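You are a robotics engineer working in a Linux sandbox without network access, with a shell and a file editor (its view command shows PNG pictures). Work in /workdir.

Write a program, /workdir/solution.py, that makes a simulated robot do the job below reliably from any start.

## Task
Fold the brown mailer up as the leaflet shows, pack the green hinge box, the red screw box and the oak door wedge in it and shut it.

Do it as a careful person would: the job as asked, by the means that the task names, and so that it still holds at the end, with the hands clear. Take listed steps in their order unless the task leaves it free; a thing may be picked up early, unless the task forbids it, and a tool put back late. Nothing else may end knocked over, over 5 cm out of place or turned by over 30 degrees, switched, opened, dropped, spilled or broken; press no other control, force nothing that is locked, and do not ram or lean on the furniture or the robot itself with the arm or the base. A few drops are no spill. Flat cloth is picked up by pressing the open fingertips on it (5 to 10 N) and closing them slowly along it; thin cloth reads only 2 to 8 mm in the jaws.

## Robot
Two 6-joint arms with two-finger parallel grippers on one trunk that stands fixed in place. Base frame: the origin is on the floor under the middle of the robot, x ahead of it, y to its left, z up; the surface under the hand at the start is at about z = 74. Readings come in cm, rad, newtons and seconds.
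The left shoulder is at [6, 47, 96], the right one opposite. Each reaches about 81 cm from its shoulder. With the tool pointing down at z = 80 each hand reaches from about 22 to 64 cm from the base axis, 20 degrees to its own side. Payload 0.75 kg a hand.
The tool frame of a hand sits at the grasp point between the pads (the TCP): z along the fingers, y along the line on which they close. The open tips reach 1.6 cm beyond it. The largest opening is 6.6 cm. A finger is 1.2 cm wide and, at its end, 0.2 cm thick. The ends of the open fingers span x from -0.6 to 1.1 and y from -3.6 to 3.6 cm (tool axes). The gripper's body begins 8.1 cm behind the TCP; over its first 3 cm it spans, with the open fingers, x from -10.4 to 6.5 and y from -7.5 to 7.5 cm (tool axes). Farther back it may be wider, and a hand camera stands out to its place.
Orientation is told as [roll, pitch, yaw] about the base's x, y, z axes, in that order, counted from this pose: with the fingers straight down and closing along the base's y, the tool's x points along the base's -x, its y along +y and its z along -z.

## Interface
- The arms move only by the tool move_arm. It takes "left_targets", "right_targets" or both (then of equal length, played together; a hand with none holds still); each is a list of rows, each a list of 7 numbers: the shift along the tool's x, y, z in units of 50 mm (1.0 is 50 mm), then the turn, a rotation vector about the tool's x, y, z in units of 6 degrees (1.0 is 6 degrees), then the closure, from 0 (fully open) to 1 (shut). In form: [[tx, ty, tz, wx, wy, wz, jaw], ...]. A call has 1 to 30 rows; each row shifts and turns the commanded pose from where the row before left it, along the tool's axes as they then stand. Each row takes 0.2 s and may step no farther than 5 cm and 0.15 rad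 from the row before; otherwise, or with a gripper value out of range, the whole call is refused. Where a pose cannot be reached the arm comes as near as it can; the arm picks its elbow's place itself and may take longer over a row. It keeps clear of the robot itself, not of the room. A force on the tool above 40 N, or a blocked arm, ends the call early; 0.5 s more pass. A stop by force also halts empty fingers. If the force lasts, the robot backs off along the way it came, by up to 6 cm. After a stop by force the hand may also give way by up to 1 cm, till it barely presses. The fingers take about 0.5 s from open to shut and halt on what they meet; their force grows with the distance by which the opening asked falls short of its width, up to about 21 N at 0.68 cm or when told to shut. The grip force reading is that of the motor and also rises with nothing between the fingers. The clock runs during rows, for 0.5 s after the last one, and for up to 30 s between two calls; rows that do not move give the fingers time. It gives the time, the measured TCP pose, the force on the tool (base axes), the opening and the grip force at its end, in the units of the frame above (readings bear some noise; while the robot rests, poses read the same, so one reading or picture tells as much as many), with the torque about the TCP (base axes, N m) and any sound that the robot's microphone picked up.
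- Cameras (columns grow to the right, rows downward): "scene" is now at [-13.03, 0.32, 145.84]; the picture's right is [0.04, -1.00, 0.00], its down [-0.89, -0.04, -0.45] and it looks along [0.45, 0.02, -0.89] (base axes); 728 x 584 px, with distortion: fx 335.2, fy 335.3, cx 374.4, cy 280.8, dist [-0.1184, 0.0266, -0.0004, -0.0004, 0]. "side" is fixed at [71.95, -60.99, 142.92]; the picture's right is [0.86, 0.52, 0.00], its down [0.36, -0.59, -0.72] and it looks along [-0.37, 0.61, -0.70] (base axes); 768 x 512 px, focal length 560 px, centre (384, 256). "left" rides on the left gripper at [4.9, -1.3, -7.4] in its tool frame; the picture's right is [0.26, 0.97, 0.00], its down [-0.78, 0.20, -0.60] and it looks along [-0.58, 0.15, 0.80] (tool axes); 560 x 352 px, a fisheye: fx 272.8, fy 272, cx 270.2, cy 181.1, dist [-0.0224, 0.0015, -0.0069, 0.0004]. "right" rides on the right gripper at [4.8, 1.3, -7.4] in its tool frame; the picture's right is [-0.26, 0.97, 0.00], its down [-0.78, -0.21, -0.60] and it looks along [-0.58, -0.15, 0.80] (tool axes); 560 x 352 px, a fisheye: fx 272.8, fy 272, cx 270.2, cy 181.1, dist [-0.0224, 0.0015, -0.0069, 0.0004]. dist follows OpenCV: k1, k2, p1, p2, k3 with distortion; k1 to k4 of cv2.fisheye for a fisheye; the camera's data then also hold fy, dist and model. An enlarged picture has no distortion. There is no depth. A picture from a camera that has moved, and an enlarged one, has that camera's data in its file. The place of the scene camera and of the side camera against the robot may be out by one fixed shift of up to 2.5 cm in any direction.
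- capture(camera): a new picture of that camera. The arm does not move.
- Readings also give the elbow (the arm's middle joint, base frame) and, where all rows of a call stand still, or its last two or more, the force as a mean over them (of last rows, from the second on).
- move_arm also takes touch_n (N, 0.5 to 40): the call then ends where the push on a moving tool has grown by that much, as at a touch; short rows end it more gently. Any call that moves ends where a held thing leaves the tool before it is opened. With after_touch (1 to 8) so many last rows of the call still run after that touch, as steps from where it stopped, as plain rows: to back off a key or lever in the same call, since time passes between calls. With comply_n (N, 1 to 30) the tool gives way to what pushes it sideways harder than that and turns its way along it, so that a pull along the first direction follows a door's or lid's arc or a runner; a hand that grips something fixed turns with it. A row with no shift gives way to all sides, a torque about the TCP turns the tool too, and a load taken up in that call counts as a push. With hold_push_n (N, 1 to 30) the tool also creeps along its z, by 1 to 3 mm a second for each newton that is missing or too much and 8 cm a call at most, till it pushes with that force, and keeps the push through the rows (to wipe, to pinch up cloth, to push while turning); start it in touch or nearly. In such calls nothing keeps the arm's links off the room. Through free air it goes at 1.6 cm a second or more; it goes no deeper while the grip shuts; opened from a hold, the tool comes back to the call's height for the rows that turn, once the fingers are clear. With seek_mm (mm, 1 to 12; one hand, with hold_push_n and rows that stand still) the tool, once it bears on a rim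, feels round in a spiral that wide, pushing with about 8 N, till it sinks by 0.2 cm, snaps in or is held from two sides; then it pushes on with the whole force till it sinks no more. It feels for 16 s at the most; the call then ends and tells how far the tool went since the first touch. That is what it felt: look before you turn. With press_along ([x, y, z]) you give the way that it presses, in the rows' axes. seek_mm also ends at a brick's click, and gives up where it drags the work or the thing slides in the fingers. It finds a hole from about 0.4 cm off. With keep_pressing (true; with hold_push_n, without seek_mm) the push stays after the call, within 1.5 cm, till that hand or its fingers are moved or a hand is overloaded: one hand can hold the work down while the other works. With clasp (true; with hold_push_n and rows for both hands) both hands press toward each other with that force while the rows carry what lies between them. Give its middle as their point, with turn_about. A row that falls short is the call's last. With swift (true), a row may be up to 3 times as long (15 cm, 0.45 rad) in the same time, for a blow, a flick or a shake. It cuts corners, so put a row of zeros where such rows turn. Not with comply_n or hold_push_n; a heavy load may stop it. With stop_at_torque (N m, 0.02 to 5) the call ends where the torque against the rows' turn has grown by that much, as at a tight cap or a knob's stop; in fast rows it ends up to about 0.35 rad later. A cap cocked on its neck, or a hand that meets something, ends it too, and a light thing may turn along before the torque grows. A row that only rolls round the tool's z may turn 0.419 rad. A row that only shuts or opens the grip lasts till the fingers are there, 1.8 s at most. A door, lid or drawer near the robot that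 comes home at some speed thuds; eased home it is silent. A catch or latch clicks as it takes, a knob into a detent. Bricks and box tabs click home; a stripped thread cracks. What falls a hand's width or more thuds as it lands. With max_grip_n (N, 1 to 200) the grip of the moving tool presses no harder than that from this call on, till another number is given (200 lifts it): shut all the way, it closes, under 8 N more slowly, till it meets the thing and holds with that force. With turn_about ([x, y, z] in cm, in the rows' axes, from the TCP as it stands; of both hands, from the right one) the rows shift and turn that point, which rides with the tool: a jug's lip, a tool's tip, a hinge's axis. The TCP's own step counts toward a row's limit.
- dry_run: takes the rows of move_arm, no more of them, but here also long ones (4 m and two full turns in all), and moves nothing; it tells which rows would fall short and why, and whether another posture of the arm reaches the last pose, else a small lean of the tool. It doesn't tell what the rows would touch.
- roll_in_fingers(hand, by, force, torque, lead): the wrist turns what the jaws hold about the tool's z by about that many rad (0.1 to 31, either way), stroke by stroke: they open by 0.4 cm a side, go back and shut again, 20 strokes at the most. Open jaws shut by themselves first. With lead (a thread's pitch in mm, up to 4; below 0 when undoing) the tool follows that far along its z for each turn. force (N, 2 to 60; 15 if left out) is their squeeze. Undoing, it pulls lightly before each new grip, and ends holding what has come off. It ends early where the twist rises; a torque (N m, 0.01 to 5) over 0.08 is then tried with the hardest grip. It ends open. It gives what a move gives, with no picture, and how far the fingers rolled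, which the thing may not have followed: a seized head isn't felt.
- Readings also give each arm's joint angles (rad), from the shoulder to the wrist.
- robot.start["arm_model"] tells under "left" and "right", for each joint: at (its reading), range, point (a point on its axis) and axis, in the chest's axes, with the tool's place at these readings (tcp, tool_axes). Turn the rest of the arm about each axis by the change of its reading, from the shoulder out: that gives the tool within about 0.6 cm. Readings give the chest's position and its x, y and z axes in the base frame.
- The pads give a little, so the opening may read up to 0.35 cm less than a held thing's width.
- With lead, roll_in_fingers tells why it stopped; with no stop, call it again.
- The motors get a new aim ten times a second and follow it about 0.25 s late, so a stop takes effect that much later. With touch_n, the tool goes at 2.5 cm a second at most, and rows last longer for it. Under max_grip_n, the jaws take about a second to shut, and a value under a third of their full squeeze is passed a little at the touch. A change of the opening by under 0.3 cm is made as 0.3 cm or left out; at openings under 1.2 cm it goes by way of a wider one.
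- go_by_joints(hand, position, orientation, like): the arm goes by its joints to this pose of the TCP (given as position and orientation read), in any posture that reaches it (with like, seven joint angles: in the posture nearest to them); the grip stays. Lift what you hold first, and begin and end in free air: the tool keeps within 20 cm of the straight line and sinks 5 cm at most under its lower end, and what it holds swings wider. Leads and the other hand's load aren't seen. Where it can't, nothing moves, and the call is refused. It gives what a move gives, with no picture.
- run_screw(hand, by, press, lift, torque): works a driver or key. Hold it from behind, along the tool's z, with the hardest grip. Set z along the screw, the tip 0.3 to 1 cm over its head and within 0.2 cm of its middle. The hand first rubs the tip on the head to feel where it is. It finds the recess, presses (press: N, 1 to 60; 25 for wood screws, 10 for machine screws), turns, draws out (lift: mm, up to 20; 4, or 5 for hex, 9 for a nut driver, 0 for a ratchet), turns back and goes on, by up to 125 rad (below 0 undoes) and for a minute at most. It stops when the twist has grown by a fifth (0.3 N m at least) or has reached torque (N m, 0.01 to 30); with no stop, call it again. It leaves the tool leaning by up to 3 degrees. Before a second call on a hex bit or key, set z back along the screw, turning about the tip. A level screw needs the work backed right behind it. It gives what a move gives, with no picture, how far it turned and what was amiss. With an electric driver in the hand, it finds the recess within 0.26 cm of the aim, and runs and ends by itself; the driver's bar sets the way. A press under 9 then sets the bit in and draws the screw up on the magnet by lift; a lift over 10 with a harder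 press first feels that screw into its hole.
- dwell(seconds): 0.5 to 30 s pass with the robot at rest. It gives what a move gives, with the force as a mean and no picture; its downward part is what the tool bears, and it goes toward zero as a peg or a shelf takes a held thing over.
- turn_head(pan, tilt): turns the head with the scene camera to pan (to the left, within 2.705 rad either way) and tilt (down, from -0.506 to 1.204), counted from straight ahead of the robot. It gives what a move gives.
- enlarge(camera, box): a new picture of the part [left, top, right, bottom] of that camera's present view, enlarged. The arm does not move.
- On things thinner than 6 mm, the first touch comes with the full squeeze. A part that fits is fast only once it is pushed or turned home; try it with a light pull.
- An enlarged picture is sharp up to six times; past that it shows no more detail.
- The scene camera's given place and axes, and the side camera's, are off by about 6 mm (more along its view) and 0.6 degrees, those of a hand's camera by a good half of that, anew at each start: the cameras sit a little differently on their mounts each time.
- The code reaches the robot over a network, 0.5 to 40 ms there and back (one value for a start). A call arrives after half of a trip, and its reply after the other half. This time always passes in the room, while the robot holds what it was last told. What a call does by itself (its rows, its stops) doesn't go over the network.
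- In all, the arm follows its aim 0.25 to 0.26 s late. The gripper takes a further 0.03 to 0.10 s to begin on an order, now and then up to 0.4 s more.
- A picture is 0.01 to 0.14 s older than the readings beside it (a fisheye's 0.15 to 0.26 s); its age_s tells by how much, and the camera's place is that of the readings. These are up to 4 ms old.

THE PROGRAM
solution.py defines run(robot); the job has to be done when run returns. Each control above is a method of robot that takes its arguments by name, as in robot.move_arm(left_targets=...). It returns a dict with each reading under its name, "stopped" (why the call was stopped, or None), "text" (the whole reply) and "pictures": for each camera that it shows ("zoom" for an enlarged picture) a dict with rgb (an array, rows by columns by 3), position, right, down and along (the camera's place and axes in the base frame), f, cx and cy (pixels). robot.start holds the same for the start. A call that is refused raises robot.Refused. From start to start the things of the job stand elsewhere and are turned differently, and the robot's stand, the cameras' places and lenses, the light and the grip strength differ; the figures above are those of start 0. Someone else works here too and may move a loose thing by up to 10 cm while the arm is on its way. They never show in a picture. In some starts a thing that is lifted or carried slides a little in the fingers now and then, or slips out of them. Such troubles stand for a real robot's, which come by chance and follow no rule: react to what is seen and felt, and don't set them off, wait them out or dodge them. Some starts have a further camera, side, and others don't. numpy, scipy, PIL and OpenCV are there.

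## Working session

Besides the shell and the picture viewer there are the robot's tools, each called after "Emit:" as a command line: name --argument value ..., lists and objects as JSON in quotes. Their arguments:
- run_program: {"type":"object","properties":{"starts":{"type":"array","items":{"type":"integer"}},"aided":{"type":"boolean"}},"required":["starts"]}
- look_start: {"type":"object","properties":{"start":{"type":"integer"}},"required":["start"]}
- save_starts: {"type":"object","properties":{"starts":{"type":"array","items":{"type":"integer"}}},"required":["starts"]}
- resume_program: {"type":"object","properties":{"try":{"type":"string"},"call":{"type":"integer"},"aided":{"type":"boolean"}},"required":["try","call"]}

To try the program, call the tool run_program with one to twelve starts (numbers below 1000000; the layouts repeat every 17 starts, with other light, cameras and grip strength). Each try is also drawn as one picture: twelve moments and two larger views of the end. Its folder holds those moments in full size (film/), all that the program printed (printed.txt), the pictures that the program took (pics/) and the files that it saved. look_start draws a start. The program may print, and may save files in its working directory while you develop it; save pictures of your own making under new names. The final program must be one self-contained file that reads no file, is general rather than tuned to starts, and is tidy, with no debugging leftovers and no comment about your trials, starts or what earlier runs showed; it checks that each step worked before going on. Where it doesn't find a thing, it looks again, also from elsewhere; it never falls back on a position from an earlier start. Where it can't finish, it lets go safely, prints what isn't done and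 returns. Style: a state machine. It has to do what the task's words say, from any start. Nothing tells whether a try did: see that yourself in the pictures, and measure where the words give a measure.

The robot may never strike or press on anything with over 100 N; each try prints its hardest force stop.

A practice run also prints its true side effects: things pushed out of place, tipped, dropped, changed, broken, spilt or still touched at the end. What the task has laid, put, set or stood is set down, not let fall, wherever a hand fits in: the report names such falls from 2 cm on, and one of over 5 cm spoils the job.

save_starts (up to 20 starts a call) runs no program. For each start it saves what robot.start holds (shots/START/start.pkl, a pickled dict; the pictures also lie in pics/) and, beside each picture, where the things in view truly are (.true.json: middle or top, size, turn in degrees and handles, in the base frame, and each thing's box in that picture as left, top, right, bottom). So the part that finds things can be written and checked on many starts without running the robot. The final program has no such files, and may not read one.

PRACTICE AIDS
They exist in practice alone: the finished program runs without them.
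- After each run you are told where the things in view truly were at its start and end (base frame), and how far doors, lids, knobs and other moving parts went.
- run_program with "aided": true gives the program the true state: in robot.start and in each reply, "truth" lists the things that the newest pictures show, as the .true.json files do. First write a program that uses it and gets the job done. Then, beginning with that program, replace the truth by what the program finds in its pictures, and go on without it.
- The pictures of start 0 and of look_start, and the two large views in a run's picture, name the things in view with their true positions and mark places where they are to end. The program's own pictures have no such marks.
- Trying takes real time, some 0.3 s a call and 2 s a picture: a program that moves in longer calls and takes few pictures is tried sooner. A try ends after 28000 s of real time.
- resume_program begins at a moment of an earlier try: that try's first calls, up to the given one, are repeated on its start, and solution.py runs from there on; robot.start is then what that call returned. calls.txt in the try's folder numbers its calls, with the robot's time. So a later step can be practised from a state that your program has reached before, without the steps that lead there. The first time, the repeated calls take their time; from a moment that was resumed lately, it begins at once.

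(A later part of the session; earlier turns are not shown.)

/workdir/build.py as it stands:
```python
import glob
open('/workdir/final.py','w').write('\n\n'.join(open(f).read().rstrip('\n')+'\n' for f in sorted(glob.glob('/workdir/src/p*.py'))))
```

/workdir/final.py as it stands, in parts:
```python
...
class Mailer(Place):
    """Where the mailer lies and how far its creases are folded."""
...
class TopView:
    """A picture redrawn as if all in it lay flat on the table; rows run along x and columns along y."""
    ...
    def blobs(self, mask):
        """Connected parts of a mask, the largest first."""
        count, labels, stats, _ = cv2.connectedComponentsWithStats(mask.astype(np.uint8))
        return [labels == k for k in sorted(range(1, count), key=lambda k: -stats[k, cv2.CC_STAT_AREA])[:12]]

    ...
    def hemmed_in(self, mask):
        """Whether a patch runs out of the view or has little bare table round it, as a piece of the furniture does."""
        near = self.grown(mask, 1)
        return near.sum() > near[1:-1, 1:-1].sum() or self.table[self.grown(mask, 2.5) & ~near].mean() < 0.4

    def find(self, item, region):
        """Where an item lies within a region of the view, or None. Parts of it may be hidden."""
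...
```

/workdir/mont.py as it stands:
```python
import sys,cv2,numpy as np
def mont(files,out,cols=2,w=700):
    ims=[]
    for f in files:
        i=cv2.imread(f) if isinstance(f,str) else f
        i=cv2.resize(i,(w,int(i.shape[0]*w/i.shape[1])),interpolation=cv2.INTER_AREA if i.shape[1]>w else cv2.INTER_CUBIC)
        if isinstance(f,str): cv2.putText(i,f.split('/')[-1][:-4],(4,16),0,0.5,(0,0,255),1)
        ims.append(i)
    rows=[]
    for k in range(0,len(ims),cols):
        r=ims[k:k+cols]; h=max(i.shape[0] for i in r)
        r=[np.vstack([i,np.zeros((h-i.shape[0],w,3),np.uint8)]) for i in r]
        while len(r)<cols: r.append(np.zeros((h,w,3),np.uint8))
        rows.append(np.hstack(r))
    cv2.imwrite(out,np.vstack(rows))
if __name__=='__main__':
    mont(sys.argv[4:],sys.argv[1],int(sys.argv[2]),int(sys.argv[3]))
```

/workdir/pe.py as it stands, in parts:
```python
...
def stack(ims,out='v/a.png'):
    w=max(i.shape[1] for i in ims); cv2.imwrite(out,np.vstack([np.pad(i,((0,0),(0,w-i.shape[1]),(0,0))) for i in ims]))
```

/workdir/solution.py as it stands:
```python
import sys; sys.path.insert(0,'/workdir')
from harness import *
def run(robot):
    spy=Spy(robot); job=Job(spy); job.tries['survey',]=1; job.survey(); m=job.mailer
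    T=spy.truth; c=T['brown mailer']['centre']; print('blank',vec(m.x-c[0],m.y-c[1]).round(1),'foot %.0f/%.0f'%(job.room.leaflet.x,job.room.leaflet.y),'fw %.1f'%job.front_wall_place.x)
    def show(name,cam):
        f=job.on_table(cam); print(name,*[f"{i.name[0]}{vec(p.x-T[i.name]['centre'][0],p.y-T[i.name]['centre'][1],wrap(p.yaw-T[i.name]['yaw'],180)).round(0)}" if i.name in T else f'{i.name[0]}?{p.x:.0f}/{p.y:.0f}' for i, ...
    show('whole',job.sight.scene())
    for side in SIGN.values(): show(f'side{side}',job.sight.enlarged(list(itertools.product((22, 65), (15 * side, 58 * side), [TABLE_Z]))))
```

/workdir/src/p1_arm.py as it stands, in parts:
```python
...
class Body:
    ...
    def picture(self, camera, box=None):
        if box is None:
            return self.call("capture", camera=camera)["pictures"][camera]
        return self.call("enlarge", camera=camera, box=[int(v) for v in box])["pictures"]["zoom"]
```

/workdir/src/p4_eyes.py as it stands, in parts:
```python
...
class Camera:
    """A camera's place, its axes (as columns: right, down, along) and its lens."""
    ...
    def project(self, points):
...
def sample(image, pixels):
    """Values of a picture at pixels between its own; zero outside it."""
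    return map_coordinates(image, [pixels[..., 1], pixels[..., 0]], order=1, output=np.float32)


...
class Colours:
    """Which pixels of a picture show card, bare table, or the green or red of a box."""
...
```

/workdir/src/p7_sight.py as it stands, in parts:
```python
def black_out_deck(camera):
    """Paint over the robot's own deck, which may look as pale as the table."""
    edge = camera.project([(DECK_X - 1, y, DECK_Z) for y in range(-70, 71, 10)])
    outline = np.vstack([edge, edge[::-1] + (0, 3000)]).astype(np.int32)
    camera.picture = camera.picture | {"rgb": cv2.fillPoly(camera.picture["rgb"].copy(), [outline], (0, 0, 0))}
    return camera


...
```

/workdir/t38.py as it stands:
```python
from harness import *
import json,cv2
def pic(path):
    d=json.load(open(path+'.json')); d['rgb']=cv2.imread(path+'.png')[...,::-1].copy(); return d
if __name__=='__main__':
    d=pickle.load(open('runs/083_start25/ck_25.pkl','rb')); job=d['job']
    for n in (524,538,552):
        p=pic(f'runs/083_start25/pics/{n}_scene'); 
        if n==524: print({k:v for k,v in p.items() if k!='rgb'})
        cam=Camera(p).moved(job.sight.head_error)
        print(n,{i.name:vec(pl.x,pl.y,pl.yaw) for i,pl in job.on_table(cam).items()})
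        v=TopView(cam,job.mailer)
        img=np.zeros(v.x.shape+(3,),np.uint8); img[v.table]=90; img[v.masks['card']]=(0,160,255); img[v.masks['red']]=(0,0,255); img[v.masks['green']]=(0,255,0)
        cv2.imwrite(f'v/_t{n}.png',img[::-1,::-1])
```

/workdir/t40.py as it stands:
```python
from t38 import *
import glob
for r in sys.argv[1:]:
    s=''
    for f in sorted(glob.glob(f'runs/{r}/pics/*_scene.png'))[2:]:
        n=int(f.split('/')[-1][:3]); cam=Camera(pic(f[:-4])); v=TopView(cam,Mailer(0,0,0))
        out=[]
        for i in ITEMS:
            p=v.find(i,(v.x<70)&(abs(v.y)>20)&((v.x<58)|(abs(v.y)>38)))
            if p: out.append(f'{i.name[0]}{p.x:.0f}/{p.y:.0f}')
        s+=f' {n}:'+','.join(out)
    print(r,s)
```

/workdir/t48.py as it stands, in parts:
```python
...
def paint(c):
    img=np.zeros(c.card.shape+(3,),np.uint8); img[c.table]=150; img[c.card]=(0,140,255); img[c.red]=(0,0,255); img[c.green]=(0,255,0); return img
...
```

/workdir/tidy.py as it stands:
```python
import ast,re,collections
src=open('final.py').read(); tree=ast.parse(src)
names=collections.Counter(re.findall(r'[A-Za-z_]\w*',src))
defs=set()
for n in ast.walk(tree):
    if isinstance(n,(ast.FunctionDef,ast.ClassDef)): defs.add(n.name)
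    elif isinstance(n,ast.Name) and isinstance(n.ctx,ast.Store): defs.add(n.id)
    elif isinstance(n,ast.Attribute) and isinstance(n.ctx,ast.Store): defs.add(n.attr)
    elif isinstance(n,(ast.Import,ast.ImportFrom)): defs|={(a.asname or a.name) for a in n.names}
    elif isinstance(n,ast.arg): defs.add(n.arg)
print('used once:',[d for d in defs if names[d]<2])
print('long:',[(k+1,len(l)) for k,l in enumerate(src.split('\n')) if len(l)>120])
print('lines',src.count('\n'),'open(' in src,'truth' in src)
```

Emit:
run_program --starts '[66,50,1058,1050,1055,1000]' --aided true

```text
start 66: the program ran to its end; ended at 6 s after 7 calls; force stops 0; side effects: none; picture: runs/090_start66/film.png
truly, at the start (base frame, cm): brown mailer middle [35.2, 7.9, 74.1], turned 147.0 degrees; green hinge box middle [34.0, 33.8, 74.9], turned 51.0 degrees; brown mailer inside top [35.0, 7.6, 74.3], turned 147.0 degrees; red screw box middle [32.0, -36.4, 74.9], turned -125.0 degrees; oak door wedge middle [46.5, -27.6, 74.9], turned -62.0 degrees; brown mailer left lid wing middle [34.6, -12.6, 74.1], turned to 0.0 degrees (shut 90.0, open 0.0); brown mailer lid middle [25.6, -6.6, 74.1], turned to -0.0 degrees (shut 90.0, open 0.0); brown mailer tuck flap middle [21.0, -13.5, 74.1], turned to -0.0 degrees (shut 90.0, open 0.0); brown mailer left back ear middle [40.2, -5.8, 74.1], turned to 0.0 degrees (shut 90.0, open 0.0); brown mailer front wall middle [40.0, 15.3, 74.1], turned to 0.0 degrees (shut 90.0, open 0.0); brown mailer right outer wall middle [24.6, 15.0, 74.1], turned to -0.0 degrees (shut 90.0, open 0.0); brown mailer right front ear middle [30.2, 21.6, 74.1], turned to -0.0 degrees (shut 90.0, open 0.0); brown mailer back wall middle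 [30.3, 0.6, 74.1], turned to -0.0 degrees (shut 90.0, open 0.0); brown mailer right wall top middle [21.6, 16.9, 74.1], turned to -0.0 degrees (shut 90.0, open 0.0); brown mailer right back ear middle [20.6, 7.2, 74.1], turned to 0.0 degrees (shut 90.0, open 0.0); brown mailer right inner wall middle [18.8, 18.8, 74.1], turned to 0.0 degrees (shut 90.0, open 0.0)
truly, at the end (base frame, cm): brown mailer middle [35.2, 7.9, 74.1], turned 147.0 degrees; green hinge box middle [34.0, 33.8, 74.9], turned 51.0 degrees; brown mailer inside top [35.0, 7.6, 74.3], turned 147.0 degrees; red screw box middle [32.0, -36.4, 74.9], turned -125.0 degrees; oak door wedge middle [46.5, -27.6, 74.9], turned -62.0 degrees; brown mailer right front ear middle [30.2, 21.6, 74.1], turned to -0.0 degrees (shut 90.0, open 0.0); brown mailer right inner wall middle [18.8, 18.8, 74.1], turned to 0.0 degrees (shut 90.0, open 0.0); brown mailer right wall top middle [21.6, 16.9, 74.1], turned to -0.0 degrees (shut 90.0, open 0.0); brown mailer right outer wall middle [24.6, 15.0, 74.1], turned to -0.0 degrees (shut 90.0, open 0.0); brown mailer front wall middle [40.0, 15.3, 74.1], turned to 0.0 degrees (shut 90.0, open 0.0); brown mailer tuck flap middle [21.0, -13.5, 74.1], turned to -0.0 degrees (shut 90.0, open 0.0); brown mailer left lid wing middle [34.6, -12.6, 74.1], turned to 0.0 degrees (shut 90.0, open 0.0)
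truly, parts that move: brown mailer left lid wing turns from 90 (shut) to 0 (open) degrees: 0 at the start, 0 to 0 on the way, 0 at the end; brown mailer lid turns from 90 (shut) to 0 (open) degrees: -0 at the start, -0 to -0 on the way, -0 at the end; brown mailer tuck flap turns from 90 (shut) to 0 (open) degrees: -0 at the start, -0 to -0 on the way, -0 at the end; brown mailer left back ear turns from 90 (shut) to 0 (open) degrees: 0 at the start, 0 to 0 on the way, 0 at the end; brown mailer front wall turns from 90 (shut) to 0 (open) degrees: 0 at the start, 0 to 0 on the way, 0 at the end; brown mailer right outer wall turns from 90 (shut) to 0 (open) degrees: -0 at the start, -0 to -0 on the way, -0 at the end; brown mailer right front ear turns from 90 (shut) to 0 (open) degrees: -0 at the start, -0 to -0 on the way, -0 at the end; brown mailer back wall turns from 90 (shut) to 0 (open) degrees: -0 at the start, -0 to -0 on the way, -0 at the end
blank [-1.3 -0.1] foot 65/-7 fw 39.5
whole g[-1. -0.  1.] o[-1.  0.  3.] | side-1 o[-1.  0.  0.] r[-1.  0.  1.] | side1 g[-1. -0.  1.] |

start 50: the program ran to its end; ended at 7 s after 7 calls; force stops 0; side effects: none; picture: runs/090_start50/film.png
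truly, at the start (base frame, cm): brown mailer middle [25.1, -4.5, 74.1], turned -87.0 degrees; green hinge box middle [40.8, 31.1, 74.9], turned 30.0 degrees; brown mailer inside top [25.5, -4.4, 74.3], turned -87.0 degrees; red screw box middle [24.1, -42.5, 74.9], turned -18.0 degrees; oak door wedge middle [36.5, -33.3, 74.9], turned -63.0 degrees; brown mailer left back ear middle [33.1, 7.7, 74.1], turned to 0.0 degrees (shut 90.0, open 0.0); brown mailer left lid wing middle [42.0, 7.3, 74.1], turned to 0.0 degrees (shut 90.0, open 0.0); brown mailer back wall middle [33.9, -4.0, 74.1], turned to -0.0 degrees (shut 90.0, open 0.0); brown mailer left outer wall middle [24.4, 8.3, 74.1], turned to -0.0 degrees (shut 90.0, open 0.0); brown mailer lid middle [42.6, -3.5, 74.1], turned to -0.0 degrees (shut 90.0, open 0.0); brown mailer left wall top middle [24.2, 11.7, 74.1], turned to 0.0 degrees (shut 90.0, open 0.0); brown mailer left inner wall middle [24.0, 15.2, 74.1], turned to 0.0 degrees (shut 90.0, open 0.0); brown mailer tuck flap middle [50.8, -3.0, 74.1], turned to -0.0 degrees (shut 90.0, open 0.0); brown mailer left front ear middle [15.8, 6.8, 74.1], turned to -0.0 degrees (shut 90.0, open 0.0); brown mailer right back ear middle [34.4, -15.7, 74.1], turned to 0.0 degrees (shut 90.0, open 0.0); brown mailer front wall middle [16.4, -5.0, 74.1], turned to -0.0 degrees (shut 90.0, open 0.0)
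truly, at the end (base frame, cm): brown mailer middle [25.1, -4.5, 74.1], turned -87.0 degrees; green hinge box middle [40.8, 31.1, 74.9], turned 30.0 degrees; brown mailer inside top [25.5, -4.4, 74.3], turned -87.0 degrees; red screw box middle [24.1, -42.5, 74.9], turned -18.0 degrees; oak door wedge middle [36.5, -33.3, 74.9], turned -63.0 degrees; brown mailer right inner wall middle [26.2, -24.1, 74.1], turned to 0.0 degrees (shut 90.0, open 0.0); brown mailer right wall top middle [26.0, -20.7, 74.1], turned to 0.0 degrees (shut 90.0, open 0.0); brown mailer right outer wall middle [25.8, -17.2, 74.1], turned to -0.0 degrees (shut 90.0, open 0.0); brown mailer right back ear middle [34.4, -15.7, 74.1], turned to 0.0 degrees (shut 90.0, open 0.0); brown mailer left inner wall middle [24.0, 15.2, 74.1], turned to 0.0 degrees (shut 90.0, open 0.0); brown mailer right front ear middle [17.1, -16.7, 74.1], turned to -0.0 degrees (shut 90.0, open 0.0); brown mailer left wall top middle [24.2, 11.7, 74.1], turned to 0.0 degrees (shut 90.0, open 0.0); brown mailer right lid wing middle [43.2, -14.3, 74.1], turned to 0.0 degrees (shut 90.0, open 0.0); brown mailer left outer wall middle [24.4, 8.3, 74.1], turned to -0.0 degrees (shut 90.0, open 0.0); brown mailer left back ear middle [33.1, 7.7, 74.1], turned to 0.0 degrees (shut 90.0, open 0.0)
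truly, parts that move: brown mailer left back ear turns from 90 (shut) to 0 (open) degrees: 0 at the start, 0 to 0 on the way, 0 at the end; brown mailer left lid wing turns from 90 (shut) to 0 (open) degrees: 0 at the start, 0 to 0 on the way, 0 at the end; brown mailer back wall turns from 90 (shut) to 0 (open) degrees: -0 at the start, -0 to -0 on the way, -0 at the end; brown mailer left outer wall turns from 90 (shut) to 0 (open) degrees: -0 at the start, -0 to -0 on the way, -0 at the end; brown mailer lid turns from 90 (shut) to 0 (open) degrees: -0 at the start, -0 to -0 on the way, -0 at the end; brown mailer left wall top turns from 90 (shut) to 0 (open) degrees: 0 at the start, 0 to 0 on the way, 0 at the end; brown mailer left inner wall turns from 90 (shut) to 0 (open) degrees: 0 at the start, 0 to 0 on the way, 0 at the end; brown mailer tuck flap turns from 90 (shut) to 0 (open) degrees: -0 at the start, -0 to -0 on the way, -0 at the end
blank [-2.  -1.2] foot 57/-11 fw 39.5
whole g[-2. -2.  3.] o[-2. -1.  0.] | side-1 o[-2. -0.  1.] r[-2. -0. -2.] | side1 g[-3. -2.  2.] |

start 1058: the program ran to its end; ended at 7 s after 7 calls; force stops 0; side effects: none; picture: runs/090_start1058/film.png
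truly, at the start (base frame, cm): brown mailer middle [35.0, -6.9, 74.1], turned -73.0 degrees; green hinge box middle [48.1, 24.5, 74.9], turned -3.0 degrees; brown mailer inside top [35.4, -6.7, 74.3], turned -73.0 degrees; red screw box middle [53.1, -33.1, 74.9], turned 8.0 degrees; oak door wedge middle [51.8, -24.4, 74.9], turned -90.0 degrees; brown mailer left wall top middle [30.3, 8.7, 74.1], turned to 0.0 degrees (shut 90.0, open 0.0); brown mailer left outer wall middle [31.3, 5.3, 74.1], turned to -0.0 degrees (shut 90.0, open 0.0); brown mailer left back ear middle [39.9, 6.9, 74.1], turned to 0.0 degrees (shut 90.0, open 0.0); brown mailer left inner wall middle [29.3, 12.0, 74.1], turned to 0.0 degrees (shut 90.0, open 0.0); brown mailer left front ear middle [23.3, 1.9, 74.1], turned to -0.0 degrees (shut 90.0, open 0.0); brown mailer left lid wing middle [48.6, 8.5, 74.1], turned to 0.0 degrees (shut 90.0, open 0.0); brown mailer back wall middle [43.4, -4.3, 74.1], turned to -0.0 degrees (shut 90.0, open 0.0); brown mailer right inner wall middle [40.7, -25.7, 74.1], turned to 0.0 degrees (shut 90.0, open 0.0); brown mailer right wall top middle [39.7, -22.4, 74.1], turned to 0.0 degrees (shut 90.0, open 0.0); brown mailer right outer wall middle [38.7, -19.1, 74.1], turned to -0.0 degrees (shut 90.0, open 0.0); brown mailer right front ear middle [30.1, -20.6, 74.1], turned to -0.0 degrees (shut 90.0, open 0.0)
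truly, at the end (base frame, cm): brown mailer middle [35.0, -6.9, 74.1], turned -73.0 degrees; green hinge box middle [48.1, 24.5, 74.9], turned -3.0 degrees; brown mailer inside top [35.4, -6.7, 74.3], turned -73.0 degrees; red screw box middle [53.1, -33.1, 74.9], turned 8.0 degrees; oak door wedge middle [51.8, -24.4, 74.9], turned -90.0 degrees; brown mailer right inner wall middle [40.7, -25.7, 74.1], turned to 0.0 degrees (shut 90.0, open 0.0); brown mailer right front ear middle [30.1, -20.6, 74.1], turned to -0.0 degrees (shut 90.0, open 0.0); brown mailer right wall top middle [39.7, -22.4, 74.1], turned to 0.0 degrees (shut 90.0, open 0.0); brown mailer right outer wall middle [38.7, -19.1, 74.1], turned to -0.0 degrees (shut 90.0, open 0.0); brown mailer left inner wall middle [29.3, 12.0, 74.1], turned to 0.0 degrees (shut 90.0, open 0.0); brown mailer right back ear middle [46.7, -15.6, 74.1], turned to 0.0 degrees (shut 90.0, open 0.0); brown mailer front wall middle [26.6, -9.4, 74.1], turned to 0.0 degrees (shut 90.0, open 0.0); brown mailer left wall top middle [30.3, 8.7, 74.1], turned to 0.0 degrees (shut 90.0, open 0.0)
truly, parts that move: brown mailer left wall top turns from 90 (shut) to 0 (open) degrees: 0 at the start, 0 to 0 on the way, 0 at the end; brown mailer left outer wall turns from 90 (shut) to 0 (open) degrees: -0 at the start, -0 to -0 on the way, -0 at the end; brown mailer left back ear turns from 90 (shut) to 0 (open) degrees: 0 at the start, 0 to 0 on the way, 0 at the end; brown mailer left inner wall turns from 90 (shut) to 0 (open) degrees: 0 at the start, 0 to 0 on the way, 0 at the end; brown mailer left front ear turns from 90 (shut) to 0 (open) degrees: -0 at the start, -0 to -0 on the way, -0 at the end; brown mailer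 left lid wing turns from 90 (shut) to 0 (open) degrees: 0 at the start, 0 to 0 on the way, 0 at the end; brown mailer back wall turns from 90 (shut) to 0 (open) degrees: -0 at the start, -0 to -0 on the way, -0 at the end; brown mailer right inner wall turns from 90 (shut) to 0 (open) degrees: 0 at the start, 0 to 0 on the way, 0 at the end
blank [1.4 0.1] foot 62/-11 fw 39.5
whole g[ 1.  0. -3.] o[2. 0. 1.] r[2. 0. 0.] | side-1 o[2. 0. 0.] r[2. 0. 0.] | side1 g[1. 0. 2.] |

start 1050: the program ran to its end; ended at 6 s after 7 calls; force stops 0; side effects: none; picture: runs/090_start1050/film.png
truly, at the start (base frame, cm): brown mailer middle [41.3, 3.1, 74.1], turned 33.0 degrees; green hinge box middle [38.4, 38.8, 74.9], turned 142.0 degrees; brown mailer inside top [41.0, 3.5, 74.3], turned 33.0 degrees; red screw box middle [38.4, -31.0, 74.9], turned 125.0 degrees; oak door wedge middle [54.3, -29.0, 74.9], turned -35.0 degrees; brown mailer left front ear middle [36.1, -10.6, 74.1], turned to -0.0 degrees (shut 90.0, open 0.0); brown mailer lid middle [31.7, 17.7, 74.1], turned to -0.0 degrees (shut 90.0, open 0.0); brown mailer back wall middle [36.4, 10.5, 74.1], turned to -0.0 degrees (shut 90.0, open 0.0); brown mailer left lid wing middle [22.7, 11.9, 74.1], turned to -0.0 degrees (shut 90.0, open 0.0); brown mailer tuck flap middle [27.2, 24.7, 74.1], turned to -0.0 degrees (shut 90.0, open 0.0); brown mailer left back ear middle [26.7, 4.0, 74.1], turned to 0.0 degrees (shut 90.0, open 0.0); brown mailer right lid wing middle [40.7, 23.7, 74.1], turned to 0.0 degrees (shut 90.0, open 0.0); brown mailer left wall top middle [27.7, -5.7, 74.1], turned to -0.0 degrees (shut 90.0, open 0.0); brown mailer left outer wall middle [30.6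, -3.8, 74.1], turned to -0.0 degrees (shut 90.0, open 0.0); brown mailer left inner wall middle [24.8, -7.6, 74.1], turned to -0.0 degrees (shut 90.0, open 0.0); brown mailer front wall middle [46.0, -4.2, 74.1], turned to 0.0 degrees (shut 90.0, open 0.0)
truly, at the end (base frame, cm): brown mailer middle [41.3, 3.1, 74.1], turned 33.0 degrees; green hinge box middle [38.4, 38.8, 74.9], turned 142.0 degrees; brown mailer inside top [41.0, 3.5, 74.3], turned 33.0 degrees; red screw box middle [38.4, -31.0, 74.9], turned 125.0 degrees; oak door wedge middle [54.3, -29.0, 74.9], turned -35.0 degrees; brown mailer tuck flap middle [27.2, 24.7, 74.1], turned to -0.0 degrees (shut 90.0, open 0.0); brown mailer right lid wing middle [40.7, 23.7, 74.1], turned to 0.0 degrees (shut 90.0, open 0.0); brown mailer lid middle [31.7, 17.7, 74.1], turned to -0.0 degrees (shut 90.0, open 0.0); brown mailer left lid wing middle [22.7, 11.9, 74.1], turned to -0.0 degrees (shut 90.0, open 0.0); brown mailer right back ear middle [46.4, 16.8, 74.1], turned to 0.0 degrees (shut 90.0, open 0.0); brown mailer left front ear middle [36.1, -10.6, 74.1], turned to -0.0 degrees (shut 90.0, open 0.0); brown mailer back wall middle [36.4, 10.5, 74.1], turned to -0.0 degrees (shut 90.0, open 0.0); brown mailer left inner wall middle [24.8, -7.6, 74.1], turned to -0.0 degrees (shut 90.0, open 0.0)
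truly, parts that move: brown mailer left front ear turns from 90 (shut) to 0 (open) degrees: -0 at the start, -0 to -0 on the way, -0 at the end; brown mailer lid turns from 90 (shut) to 0 (open) degrees: -0 at the start, -0 to -0 on the way, -0 at the end; brown mailer back wall turns from 90 (shut) to 0 (open) degrees: -0 at the start, -0 to -0 on the way, -0 at the end; brown mailer left lid wing turns from 90 (shut) to 0 (open) degrees: -0 at the start, -0 to -0 on the way, -0 at the end; brown mailer tuck flap turns from 90 (shut) to 0 (open) degrees: -0 at the start, -0 to -0 on the way, -0 at the end; brown mailer left back ear turns from 90 (shut) to 0 (open) degrees: 0 at the start, 0 to 0 on the way, 0 at the end; brown mailer right lid wing turns from 90 (shut) to 0 (open) degrees: 0 at the start, 0 to 0 on the way, 0 at the end; brown mailer left wall top turns from 90 (shut) to 0 (open) degrees: -0 at the start, -0 to -0 on the way, -0 at the end
blank [-1.2  0.1] foot 75/1 fw 41.4
whole g[-1. -0. -1.] o[-1. -0.  2.] r[-1.  0. -1.] | side-1 o[-1.  0. -1.] r[-1.  0.  1.] | side1 g[-1. -0.  0.] |

start 1055: the program ran to its end; ended at 6 s after 7 calls; force stops 0; side effects: none; picture: runs/090_start1055/film.png
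truly, at the start (base frame, cm): brown mailer middle [50.9, -0.6, 74.1], turned 88.0 degrees; green hinge box middle [43.8, 22.9, 74.9], turned -96.0 degrees; brown mailer inside top [50.5, -0.6, 74.3], turned 88.0 degrees; red screw box middle [30.9, -27.8, 74.9], turned -154.0 degrees; oak door wedge middle [52.3, -35.0, 74.9], turned 153.0 degrees; brown mailer right lid wing middle [33.7, 10.7, 74.1], turned to 0.0 degrees (shut 90.0, open 0.0); brown mailer lid middle [33.4, -0.1, 74.1], turned to -0.0 degrees (shut 90.0, open 0.0); brown mailer right back ear middle [42.5, 11.4, 74.1], turned to 0.0 degrees (shut 90.0, open 0.0); brown mailer left inner wall middle [50.3, -20.3, 74.1], turned to 0.0 degrees (shut 90.0, open 0.0); brown mailer back wall middle [42.1, -0.4, 74.1], turned to -0.0 degrees (shut 90.0, open 0.0); brown mailer tuck flap middle [25.2, 0.1, 74.1], turned to -0.0 degrees (shut 90.0, open 0.0); brown mailer left wall top middle [50.4, -16.8, 74.1], turned to 0.0 degrees (shut 90.0, open 0.0); brown mailer left back ear middle [41.9, -12.1, 74.1], turned to 0.0 degrees (shut 90.0, open 0.0); brown mailer left outer wall middle [50.5, -13.4, 74.1], turned to -0.0 degrees (shut 90.0, open 0.0); brown mailer right outer wall middle [51.2, 12.1, 74.1], turned to -0.0 degrees (shut 90.0, open 0.0); brown mailer right wall top middle [51.3, 15.6, 74.1], turned to 0.0 degrees (shut 90.0, open 0.0)
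truly, at the end (base frame, cm): brown mailer middle [50.9, -0.6, 74.1], turned 88.0 degrees; green hinge box middle [43.8, 22.9, 74.9], turned -96.0 degrees; brown mailer inside top [50.5, -0.6, 74.3], turned 88.0 degrees; red screw box middle [30.9, -27.8, 74.9], turned -154.0 degrees; oak door wedge middle [52.3, -35.0, 74.9], turned 153.0 degrees; brown mailer left inner wall middle [50.3, -20.3, 74.1], turned to 0.0 degrees (shut 90.0, open 0.0); brown mailer left lid wing middle [33.1, -10.9, 74.1], turned to 0.0 degrees (shut 90.0, open 0.0); brown mailer right inner wall middle [51.4, 19.0, 74.1], turned to 0.0 degrees (shut 90.0, open 0.0); brown mailer right lid wing middle [33.7, 10.7, 74.1], turned to 0.0 degrees (shut 90.0, open 0.0); brown mailer left back ear middle [41.9, -12.1, 74.1], turned to 0.0 degrees (shut 90.0, open 0.0); brown mailer left wall top middle [50.4, -16.8, 74.1], turned to 0.0 degrees (shut 90.0, open 0.0); brown mailer right back ear middle [42.5, 11.4, 74.1], turned to 0.0 degrees (shut 90.0, open 0.0); brown mailer right wall top middle [51.3, 15.6, 74.1], turned to 0.0 degrees (shut 90.0, open 0.0)
truly, parts that move: brown mailer right lid wing turns from 90 (shut) to 0 (open) degrees: 0 at the start, 0 to 0 on the way, 0 at the end; brown mailer lid turns from 90 (shut) to 0 (open) degrees: -0 at the start, -0 to -0 on the way, -0 at the end; brown mailer right back ear turns from 90 (shut) to 0 (open) degrees: 0 at the start, 0 to 0 on the way, 0 at the end; brown mailer left inner wall turns from 90 (shut) to 0 (open) degrees: 0 at the start, 0 to 0 on the way, 0 at the end; brown mailer back wall turns from 90 (shut) to 0 (open) degrees: -0 at the start, -0 to -0 on the way, -0 at the end; brown mailer tuck flap turns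 from 90 (shut) to 0 (open) degrees: -0 at the start, -0 to -0 on the way, -0 at the end; brown mailer left wall top turns from 90 (shut) to 0 (open) degrees: 0 at the start, 0 to 0 on the way, 0 at the end; brown mailer left back ear turns from 90 (shut) to 0 (open) degrees: 0 at the start, 0 to 0 on the way, 0 at the end
blank [-1.6 -0.2] foot 69/-10 fw 39.5
whole g[-2. -0.  0.] o[-1. -0.  1.] r[-1. -0.  2.] | side-1 o[-1. -0.  1.] r[-1. -0.  1.] | side1 g[-2. -0.  0.] |

start 1000: the program ran to its end; ended at 7 s after 7 calls; force stops 0; side effects: none; picture: runs/090_start1000/film.png
truly, at the start (base frame, cm): brown mailer middle [33.1, -19.5, 74.1], turned -76.0 degrees; green hinge box middle [30.4, 32.0, 74.9], turned 167.0 degrees; brown mailer inside top [33.5, -19.4, 74.3], turned -76.0 degrees; red screw box middle [51.7, -32.1, 74.9], turned 167.0 degrees; oak door wedge middle [54.7, -42.8, 74.9], turned 35.0 degrees; brown mailer left inner wall middle [28.2, -0.5, 74.1], turned to 0.0 degrees (shut 90.0, open 0.0); brown mailer left wall top middle [29.1, -3.8, 74.1], turned to 0.0 degrees (shut 90.0, open 0.0); brown mailer left outer wall middle [30.0, -7.2, 74.1], turned to -0.0 degrees (shut 90.0, open 0.0); brown mailer right outer wall middle [36.3, -31.9, 74.1], turned to -0.0 degrees (shut 90.0, open 0.0); brown mailer right wall top middle [37.2, -35.2, 74.1], turned to 0.0 degrees (shut 90.0, open 0.0); brown mailer right inner wall middle [38.1, -38.6, 74.1], turned to 0.0 degrees (shut 90.0, open 0.0); brown mailer left front ear middle [21.8, -10.3, 74.1], turned to -0.0 degrees (shut 90.0, open 0.0); brown mailer right back ear middle [44.5, -28.7, 74.1], turned to 0.0 degrees (shut 90.0, open 0.0); brown mailer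 left back ear middle [38.6, -6.0, 74.1], turned to 0.0 degrees (shut 90.0, open 0.0); brown mailer right front ear middle [27.7, -33.1, 74.1], turned to -0.0 degrees (shut 90.0, open 0.0); brown mailer back wall middle [41.7, -17.3, 74.1], turned to -0.0 degrees (shut 90.0, open 0.0)
truly, at the end (base frame, cm): brown mailer middle [33.1, -19.5, 74.1], turned -76.0 degrees; green hinge box middle [30.4, 32.0, 74.9], turned 167.0 degrees; brown mailer inside top [33.5, -19.4, 74.3], turned -76.0 degrees; red screw box middle [51.7, -32.1, 74.9], turned 167.0 degrees; oak door wedge middle [54.7, -42.8, 74.9], turned 35.0 degrees; brown mailer right inner wall middle [38.1, -38.6, 74.1], turned to 0.0 degrees (shut 90.0, open 0.0); brown mailer right front ear middle [27.7, -33.1, 74.1], turned to -0.0 degrees (shut 90.0, open 0.0); brown mailer right wall top middle [37.2, -35.2, 74.1], turned to 0.0 degrees (shut 90.0, open 0.0); brown mailer right outer wall middle [36.3, -31.9, 74.1], turned to -0.0 degrees (shut 90.0, open 0.0); brown mailer right back ear middle [44.5, -28.7, 74.1], turned to 0.0 degrees (shut 90.0, open 0.0); brown mailer front wall middle [24.7, -21.7, 74.1], turned to 0.0 degrees (shut 90.0, open 0.0); brown mailer back wall middle [41.7, -17.3, 74.1], turned to -0.0 degrees (shut 90.0, open 0.0); brown mailer right lid wing middle [52.8, -25.6, 74.1], turned to 0.0 degrees (shut 90.0, open 0.0); brown mailer left front ear middle [21.8, -10.3, 74.1], turned to -0.0 degrees (shut 90.0, open 0.0); brown mailer lid middle [50.0, -15.2, 74.1], turned to -0.0 degrees (shut 90.0, open 0.0); brown mailer left outer wall middle [30.0, -7.2, 74.1], turned to -0.0 degrees (shut 90.0, open 0.0)
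truly, parts that move: brown mailer left inner wall turns from 90 (shut) to 0 (open) degrees: 0 at the start, 0 to 0 on the way, 0 at the end; brown mailer left wall top turns from 90 (shut) to 0 (open) degrees: 0 at the start, 0 to 0 on the way, 0 at the end; brown mailer left outer wall turns from 90 (shut) to 0 (open) degrees: -0 at the start, -0 to -0 on the way, -0 at the end; brown mailer right outer wall turns from 90 (shut) to 0 (open) degrees: -0 at the start, -0 to -0 on the way, -0 at the end; brown mailer right wall top turns from 90 (shut) to 0 (open) degrees: 0 at the start, 0 to 0 on the way, 0 at the end; brown mailer right inner wall turns from 90 (shut) to 0 (open) degrees: 0 at the start, 0 to 0 on the way, 0 at the end; brown mailer left front ear turns from 90 (shut) to 0 (open) degrees: -0 at the start, -0 to -0 on the way, -0 at the end; brown mailer right back ear turns from 90 (shut) to 0 (open) degrees: 0 at the start, 0 to 0 on the way, 0 at the end
blank [ 1.4 -0.8] foot 67/-17 fw 39.5
whole g[ 2. -1. -2.] o[ 1. -1. -1.] r[ 1. -1.  1.] | side-1 o[ 1. -1.  0.] r[ 1. -1. -1.] | side1 g[ 1. -1. -1.] |
```

```bash
cd /workdir && export OMP_NUM_THREADS=1 && python3 build.py && python3 tidy.py && cp final.py solution.py; python3 t40.py 086_start64 084_start35 084_start39 2>&1 | cut -c1-700; grep -n "slipped\|LEAST_WIDTH\|leaves\|left the" src/*.py | cut -c1-170
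```

```text
used once: []
long: []
lines 2108 False False
086_start64  97:g40/41,o63/-61,r40/-28 101:g40/41,o63/-61,r40/-28 103:g40/41,o63/-61,r40/-28 111:g40/41,o63/-61,r40/-28 129:g40/41,o49/-39,r40/-28 137:g40/41,o49/-39,r40/-28 155:g40/41,o49/-39,r38/-39 565:g40/41,o63/-61,r38/-39 583:o49/-39,r38/-39 590:o49/-39,r38/-39 610:o63/-61,r38/-39 617:o63/-61,r38/-39 641:o63/-61,r38/-39 660:o63/-61
084_start35  97:g43/22,o51/-37,r30/-30 101:g43/22,o51/-37,r30/-30 103:g43/22,o51/-37,r30/-30 111:g43/22,o51/-37,r30/-30 129:g44/40,o51/-37,r30/-30 137:g44/40,o51/-37,r30/-30 155:g44/40,o51/-44,r30/-30 162:g44/40,o51/-44,r30/-30 179:g44/40,o51/-44,r29/-44 577:g44/40,o51/-44,r29/-44 603:g49/33,o51/-44,r29/-44 621:o51/-44,r29/-44 628:o51/-44,r29/-44 648:r29/-44 655:r29/-44 674:
084_start39  98:g31/31,o27/-34,r39/-41 102:g31/31,o26/-34,r39/-41 104:g31/31,o26/-34,r39/-41 112:g31/31,o26/-34,r39/-41 130:g31/43,o26/-34,r39/-41 138:g31/43,o26/-34,r39/-41 155:g31/43,o31/-51,r39/-41 501:g31/43,o31/-51,r39/-41 524:g37/37,o31/-51,r39/-41 541:g42/45,o31/-51,r39/-41 559:o31/-51,r39/-41 566:o31/-51,r39/-41 585:r39/-41 592:r39/-41 611:
src/p1_arm.py:8:JOINT_SLACK = vec(3, 12, 9, 4, 4, 7) / 1000       # rad that friction leaves undone
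src/p1_arm.py:193:            if "left the tool" not in (stop or ""):
src/p3_room.py:8:LEAST_WIDTH = 0.8             # jaws that shut further than this hold none of the things
src/p3_room.py:37:    loaded = arm.gap == 0 and arm.width > LEAST_WIDTH
src/p9_job.py:512:        if not LEAST_WIDTH < self.arms[hand].width < item.size[1] + 0.5:
src/p9_job.py:522:            if arm.width < LEAST_WIDTH:
src/p9_job.py:523:                raise Trouble("the thing has slipped out")
src/p9_job.py:537:            if self.arms[hand].width > LEAST_WIDTH and self.arms[hand].gap == 0:
```

```bash
cd /workdir && export OMP_NUM_THREADS=1 && ls runs/086_start64/pics | grep png | awk -F_ '$1>=560 && $1<=665' | tr '\n' ' '; sed -n 175,205p src/p1_arm.py; cat > t54.py <<'E'
from t48 import *
ims=[]
for n in (565,590,610,617,641):
    p=pic(f'runs/086_start64/pics/{n}_scene'); cam=black_out_deck(Camera(p)); v=TopView(cam,Mailer(39,0,-90))
    q=v.find(ITEMS[1],(v.x<76)&(abs(v.y)>20)); print(n,q and (q.x,q.y))
    ims+=[p['rgb'][100:380,380:,::-1].copy(),paint(Colours(cam.picture['rgb']))[100:380,380:]]
mont(ims,'v/a.png',4,420)
E
python3 t54.py
```

```text
561_left.png 562_right.png 563_zoom.png 565_scene.png 568_left.png 575_zoom.png 583_scene.png 586_left.png 587_right.png 588_zoom.png 590_scene.png 593_right.png 601_zoom.png 610_scene.png 613_left.png 614_right.png 615_zoom.png 617_scene.png 620_right.png 629_zoom.png 637_left.png 638_right.png 639_zoom.png 641_scene.png 644_right.png 652_zoom.png 660_scene.png 663_left.png 664_right.png 665_zoom.png         length = max(len(path) for path in paths.values())
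        rows, steps = {hand: [] for hand in paths}, []
        for k in range(length):
            new = {hand: self.arms[hand].rows(*path[min(k, len(path) - 1)], k >= len(path) - 1)
                   for hand, path in paths.items()}
            count = max(len(part) for part in new.values())
            steps += [k] * count
            for hand, part in new.items():
                rows[hand] += part + [[0.0] * 6 + part[-1][6:]] * (count - len(part))
        for k in range(0, len(steps), 30):
            reply = self.call("move_arm", **{hand + "_targets": rows[hand][k:k + 30] for hand in rows})
            stop = reply["stopped"]
            short = [hand for hand in paths if any(hand in key and "reach" in key for key in reply)]
            if not stop and not short:
                continue
            rest = {hand: [(arm.q, arm.gap, arm.push)] for hand, arm in self.arms.items()}
            for hand in HANDS if stop else paths:
                self.arms[hand].restart()
            if "left the tool" not in (stop or ""):
                raise Trouble(stop or f"the {short[0]} hand fell short")
            row = re.search(r"row (\d+)", stop)
            done = steps[min(k + (int(row[1]) if row else 30), len(steps) - 1)]
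            return self.play(rest | {hand: path[min(done, len(path) - 1):] for hand, path in paths.items()})

    def move(self, ways, step=2.0, turn_step=0.1):
        """Move hands along straight lines; ways holds a list of way points for each hand."""
        self.play({hand: self.arms[hand].line(points, step, turn_step) for hand, points in ways.items()})

    def grip(self, hand, gap):
        arm = self.arms[hand]
        self.play({hand: [(arm.q, gap, arm.push)] * 2})
565 (np.float64(49.40317820658344), np.float64(-39.24188422247447))
590 (np.float64(49.40317820658344), np.float64(-39.24188422247447))
610 (np.float64(64.0861982434128), np.float64(-60.96022584692597))
617 (np.float64(64.0770871419866), np.float64(-61.05417428397318))
641 (np.float64(63.70115361262903), np.float64(-61.051062537947786))
```

View /workdir/v/a.png

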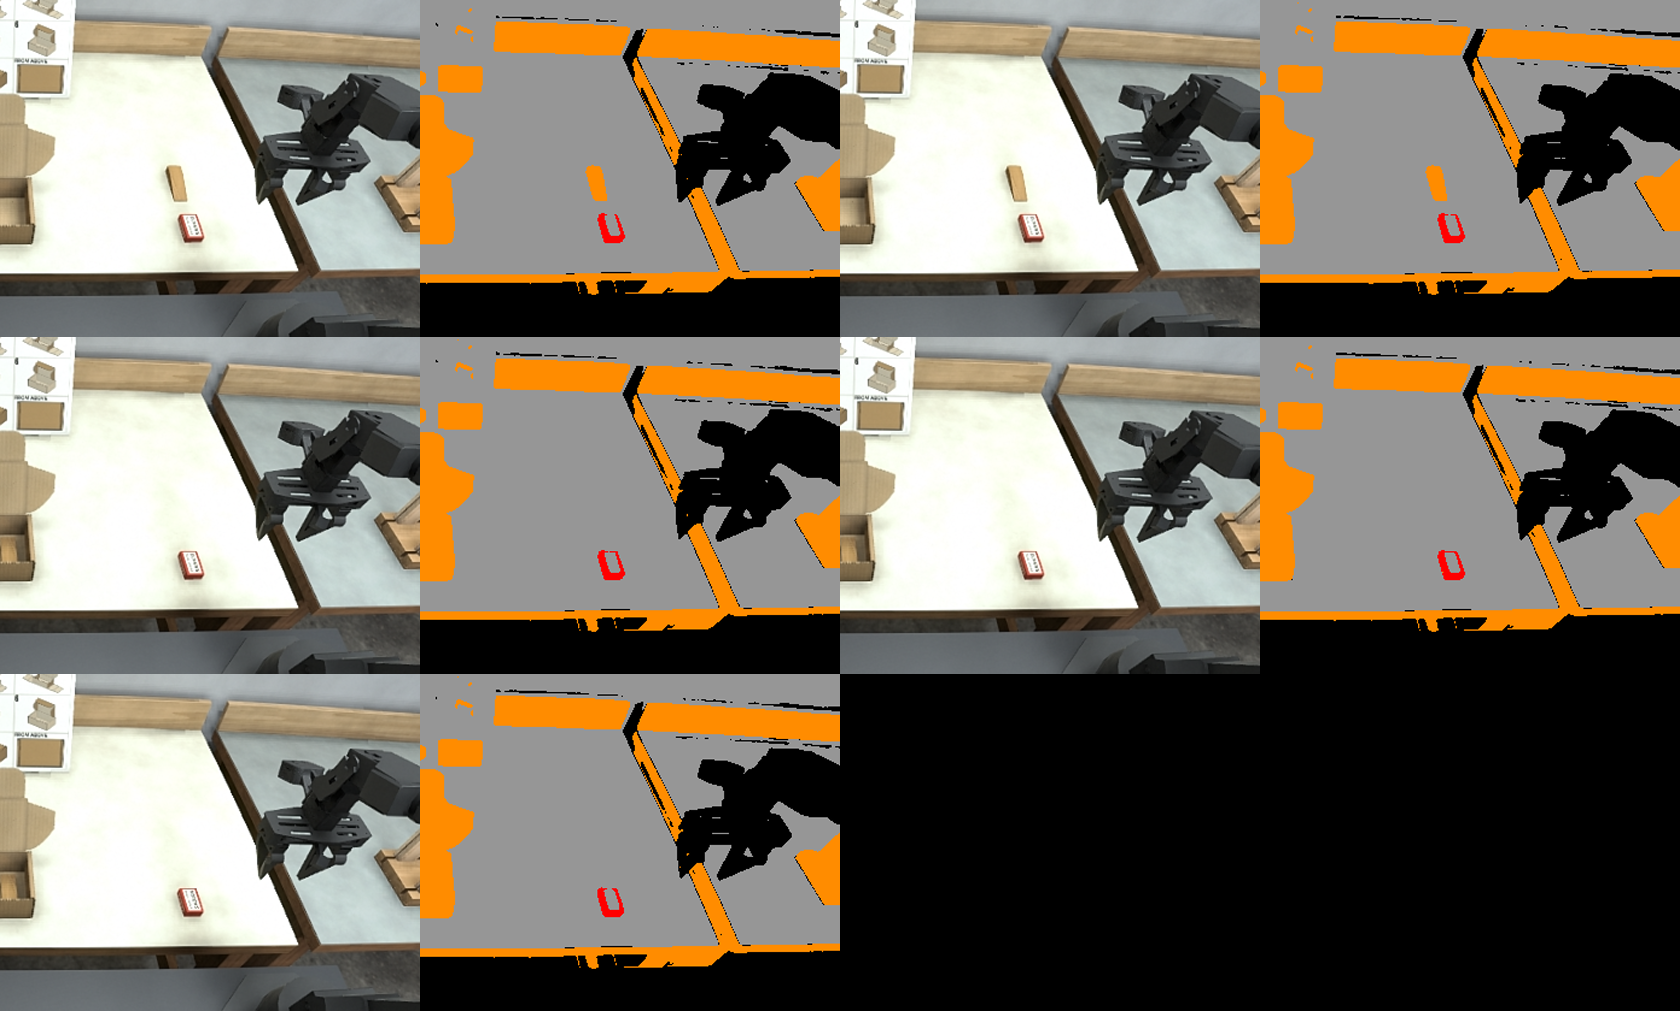

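```bash
cd /workdir && export OMP_NUM_THREADS=1 && cat > t55.py <<'E'
from t48 import *
from multiprocessing import Pool
def one(f):
    p=pic(f[:-4]); cam=Camera(p)
    if 'scene' in f: cam=black_out_deck(cam)
    v=TopView(cam,Mailer(39,0,-90)); c=Colours(cam.picture['rgb'])
    px=cam.project(np.stack([v.x,v.y,np.full_like(v.x,TABLE_Z)],-1)).reshape(*v.x.shape,2); L=sample(c.light,px); out=[]
    for b in v.blobs(v.masks['card']&(v.x<76)&(abs(v.y)>24)):
        if 160<b.sum()<2300: out.append((f,v.x[b].mean(),v.y[b].mean(),b.sum()/25,np.median(L[b]),np.percentile(L[b],80),v.hemmed_in(b)))
    return out
if __name__=='__main__':
    fs=[]
    for r in sorted(glob.glob('runs/08[46]_start*')):
        a=sorted(glob.glob(r+'/pics/*.png'),key=lambda f:int(f.split('/')[-1][:3]))
        fs+=[f for f in a if 'scene' in f][2::3]+[f for g,f,h in zip(a,a[1:],a[2:]) if 'right' in f and 'scene' in g]
    with Pool(2) as p: R=[x for o in p.map(one,fs) for x in o]
    for name,sel in (('scene rim',lambda x:'scene' in x[0] and x[2]<-55),('scene wedge',lambda x:'scene' in x[0] and -55<x[2]<-24 and 23<x[1]<58),('hand rim',lambda x:'right' in x[0] and x[2]<-55),('hand wedge',lambda x:'right' in x[0] and -55<x[2]<-24 and 23<x[1]<58 and 15<x[3]<60)):
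        S=[x for x in R if sel(x)]; A=np.array([x[4:6] for x in S]); print(name,len(S),'unhemmed',sum(not x[6] for x in S),'median',np.percentile(A[:,0],[0,5,50,95,100]).round(2),'p80',np.percentile(A[:,1],[0,5,50,95,100]).round(2))
        if 'rim' in name: print('   ',[(x[0][9:16],round(x[1]),round(x[2]),round(x[4],2)) for x in S if not x[6]][:14])
        else: print('   ',[(x[0][9:25],round(x[1]),round(x[2]),round(x[4],2)) for x in sorted(S,key=lambda x:x[4])[:5]])
E
python3 t55.py | sed 's/np.float32//g'
```

```text
scene rim 43 unhemmed 5 median [-2.04 -2.02 -1.81 -1.57 -1.56] p80 [-1.88 -1.87 -1.55 -1.32 -1.31]
    [('start64', 68, -62, (-1.56)), ('start64', 66, -62, (-1.57)), ('start64', 66, -62, (-1.57)), ('start64', 66, -62, (-1.57)), ('start64', 66, -62, (-1.57))]
scene wedge 120 unhemmed 118 median [-1.6  -0.77 -0.42 -0.19 -0.13] p80 [-1.43 -0.62 -0.39 -0.18 -0.12]
    [('start47/pics/111', 26, -31, (-1.6)), ('start45/pics/535', 51, -37, (-0.85)), ('start45/pics/097', 51, -37, (-0.85)), ('start45/pics/111', 51, -37, (-0.85)), ('start45/pics/155', 51, -37, (-0.85))]
hand rim 5 unhemmed 0 median [-1.98 -1.93 -1.71 -1.51 -1.49] p80 [-1.95 -1.87 -1.55 -1.43 -1.42]
    []
hand wedge 44 unhemmed 42 median [-0.94 -0.8  -0.64 -0.35 -0.27] p80 [-0.75 -0.7  -0.55 -0.33 -0.25]
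    [('start27/pics/523', 28, -40, (-0.94)), ('start35/pics/140', 52, -35, (-0.86)), ('start36/pics/505', 29, -43, (-0.8)), ('start23/pics/114', 42, -32, (-0.78)), ('start64/pics/114', 54, -30, (-0.78))]
```

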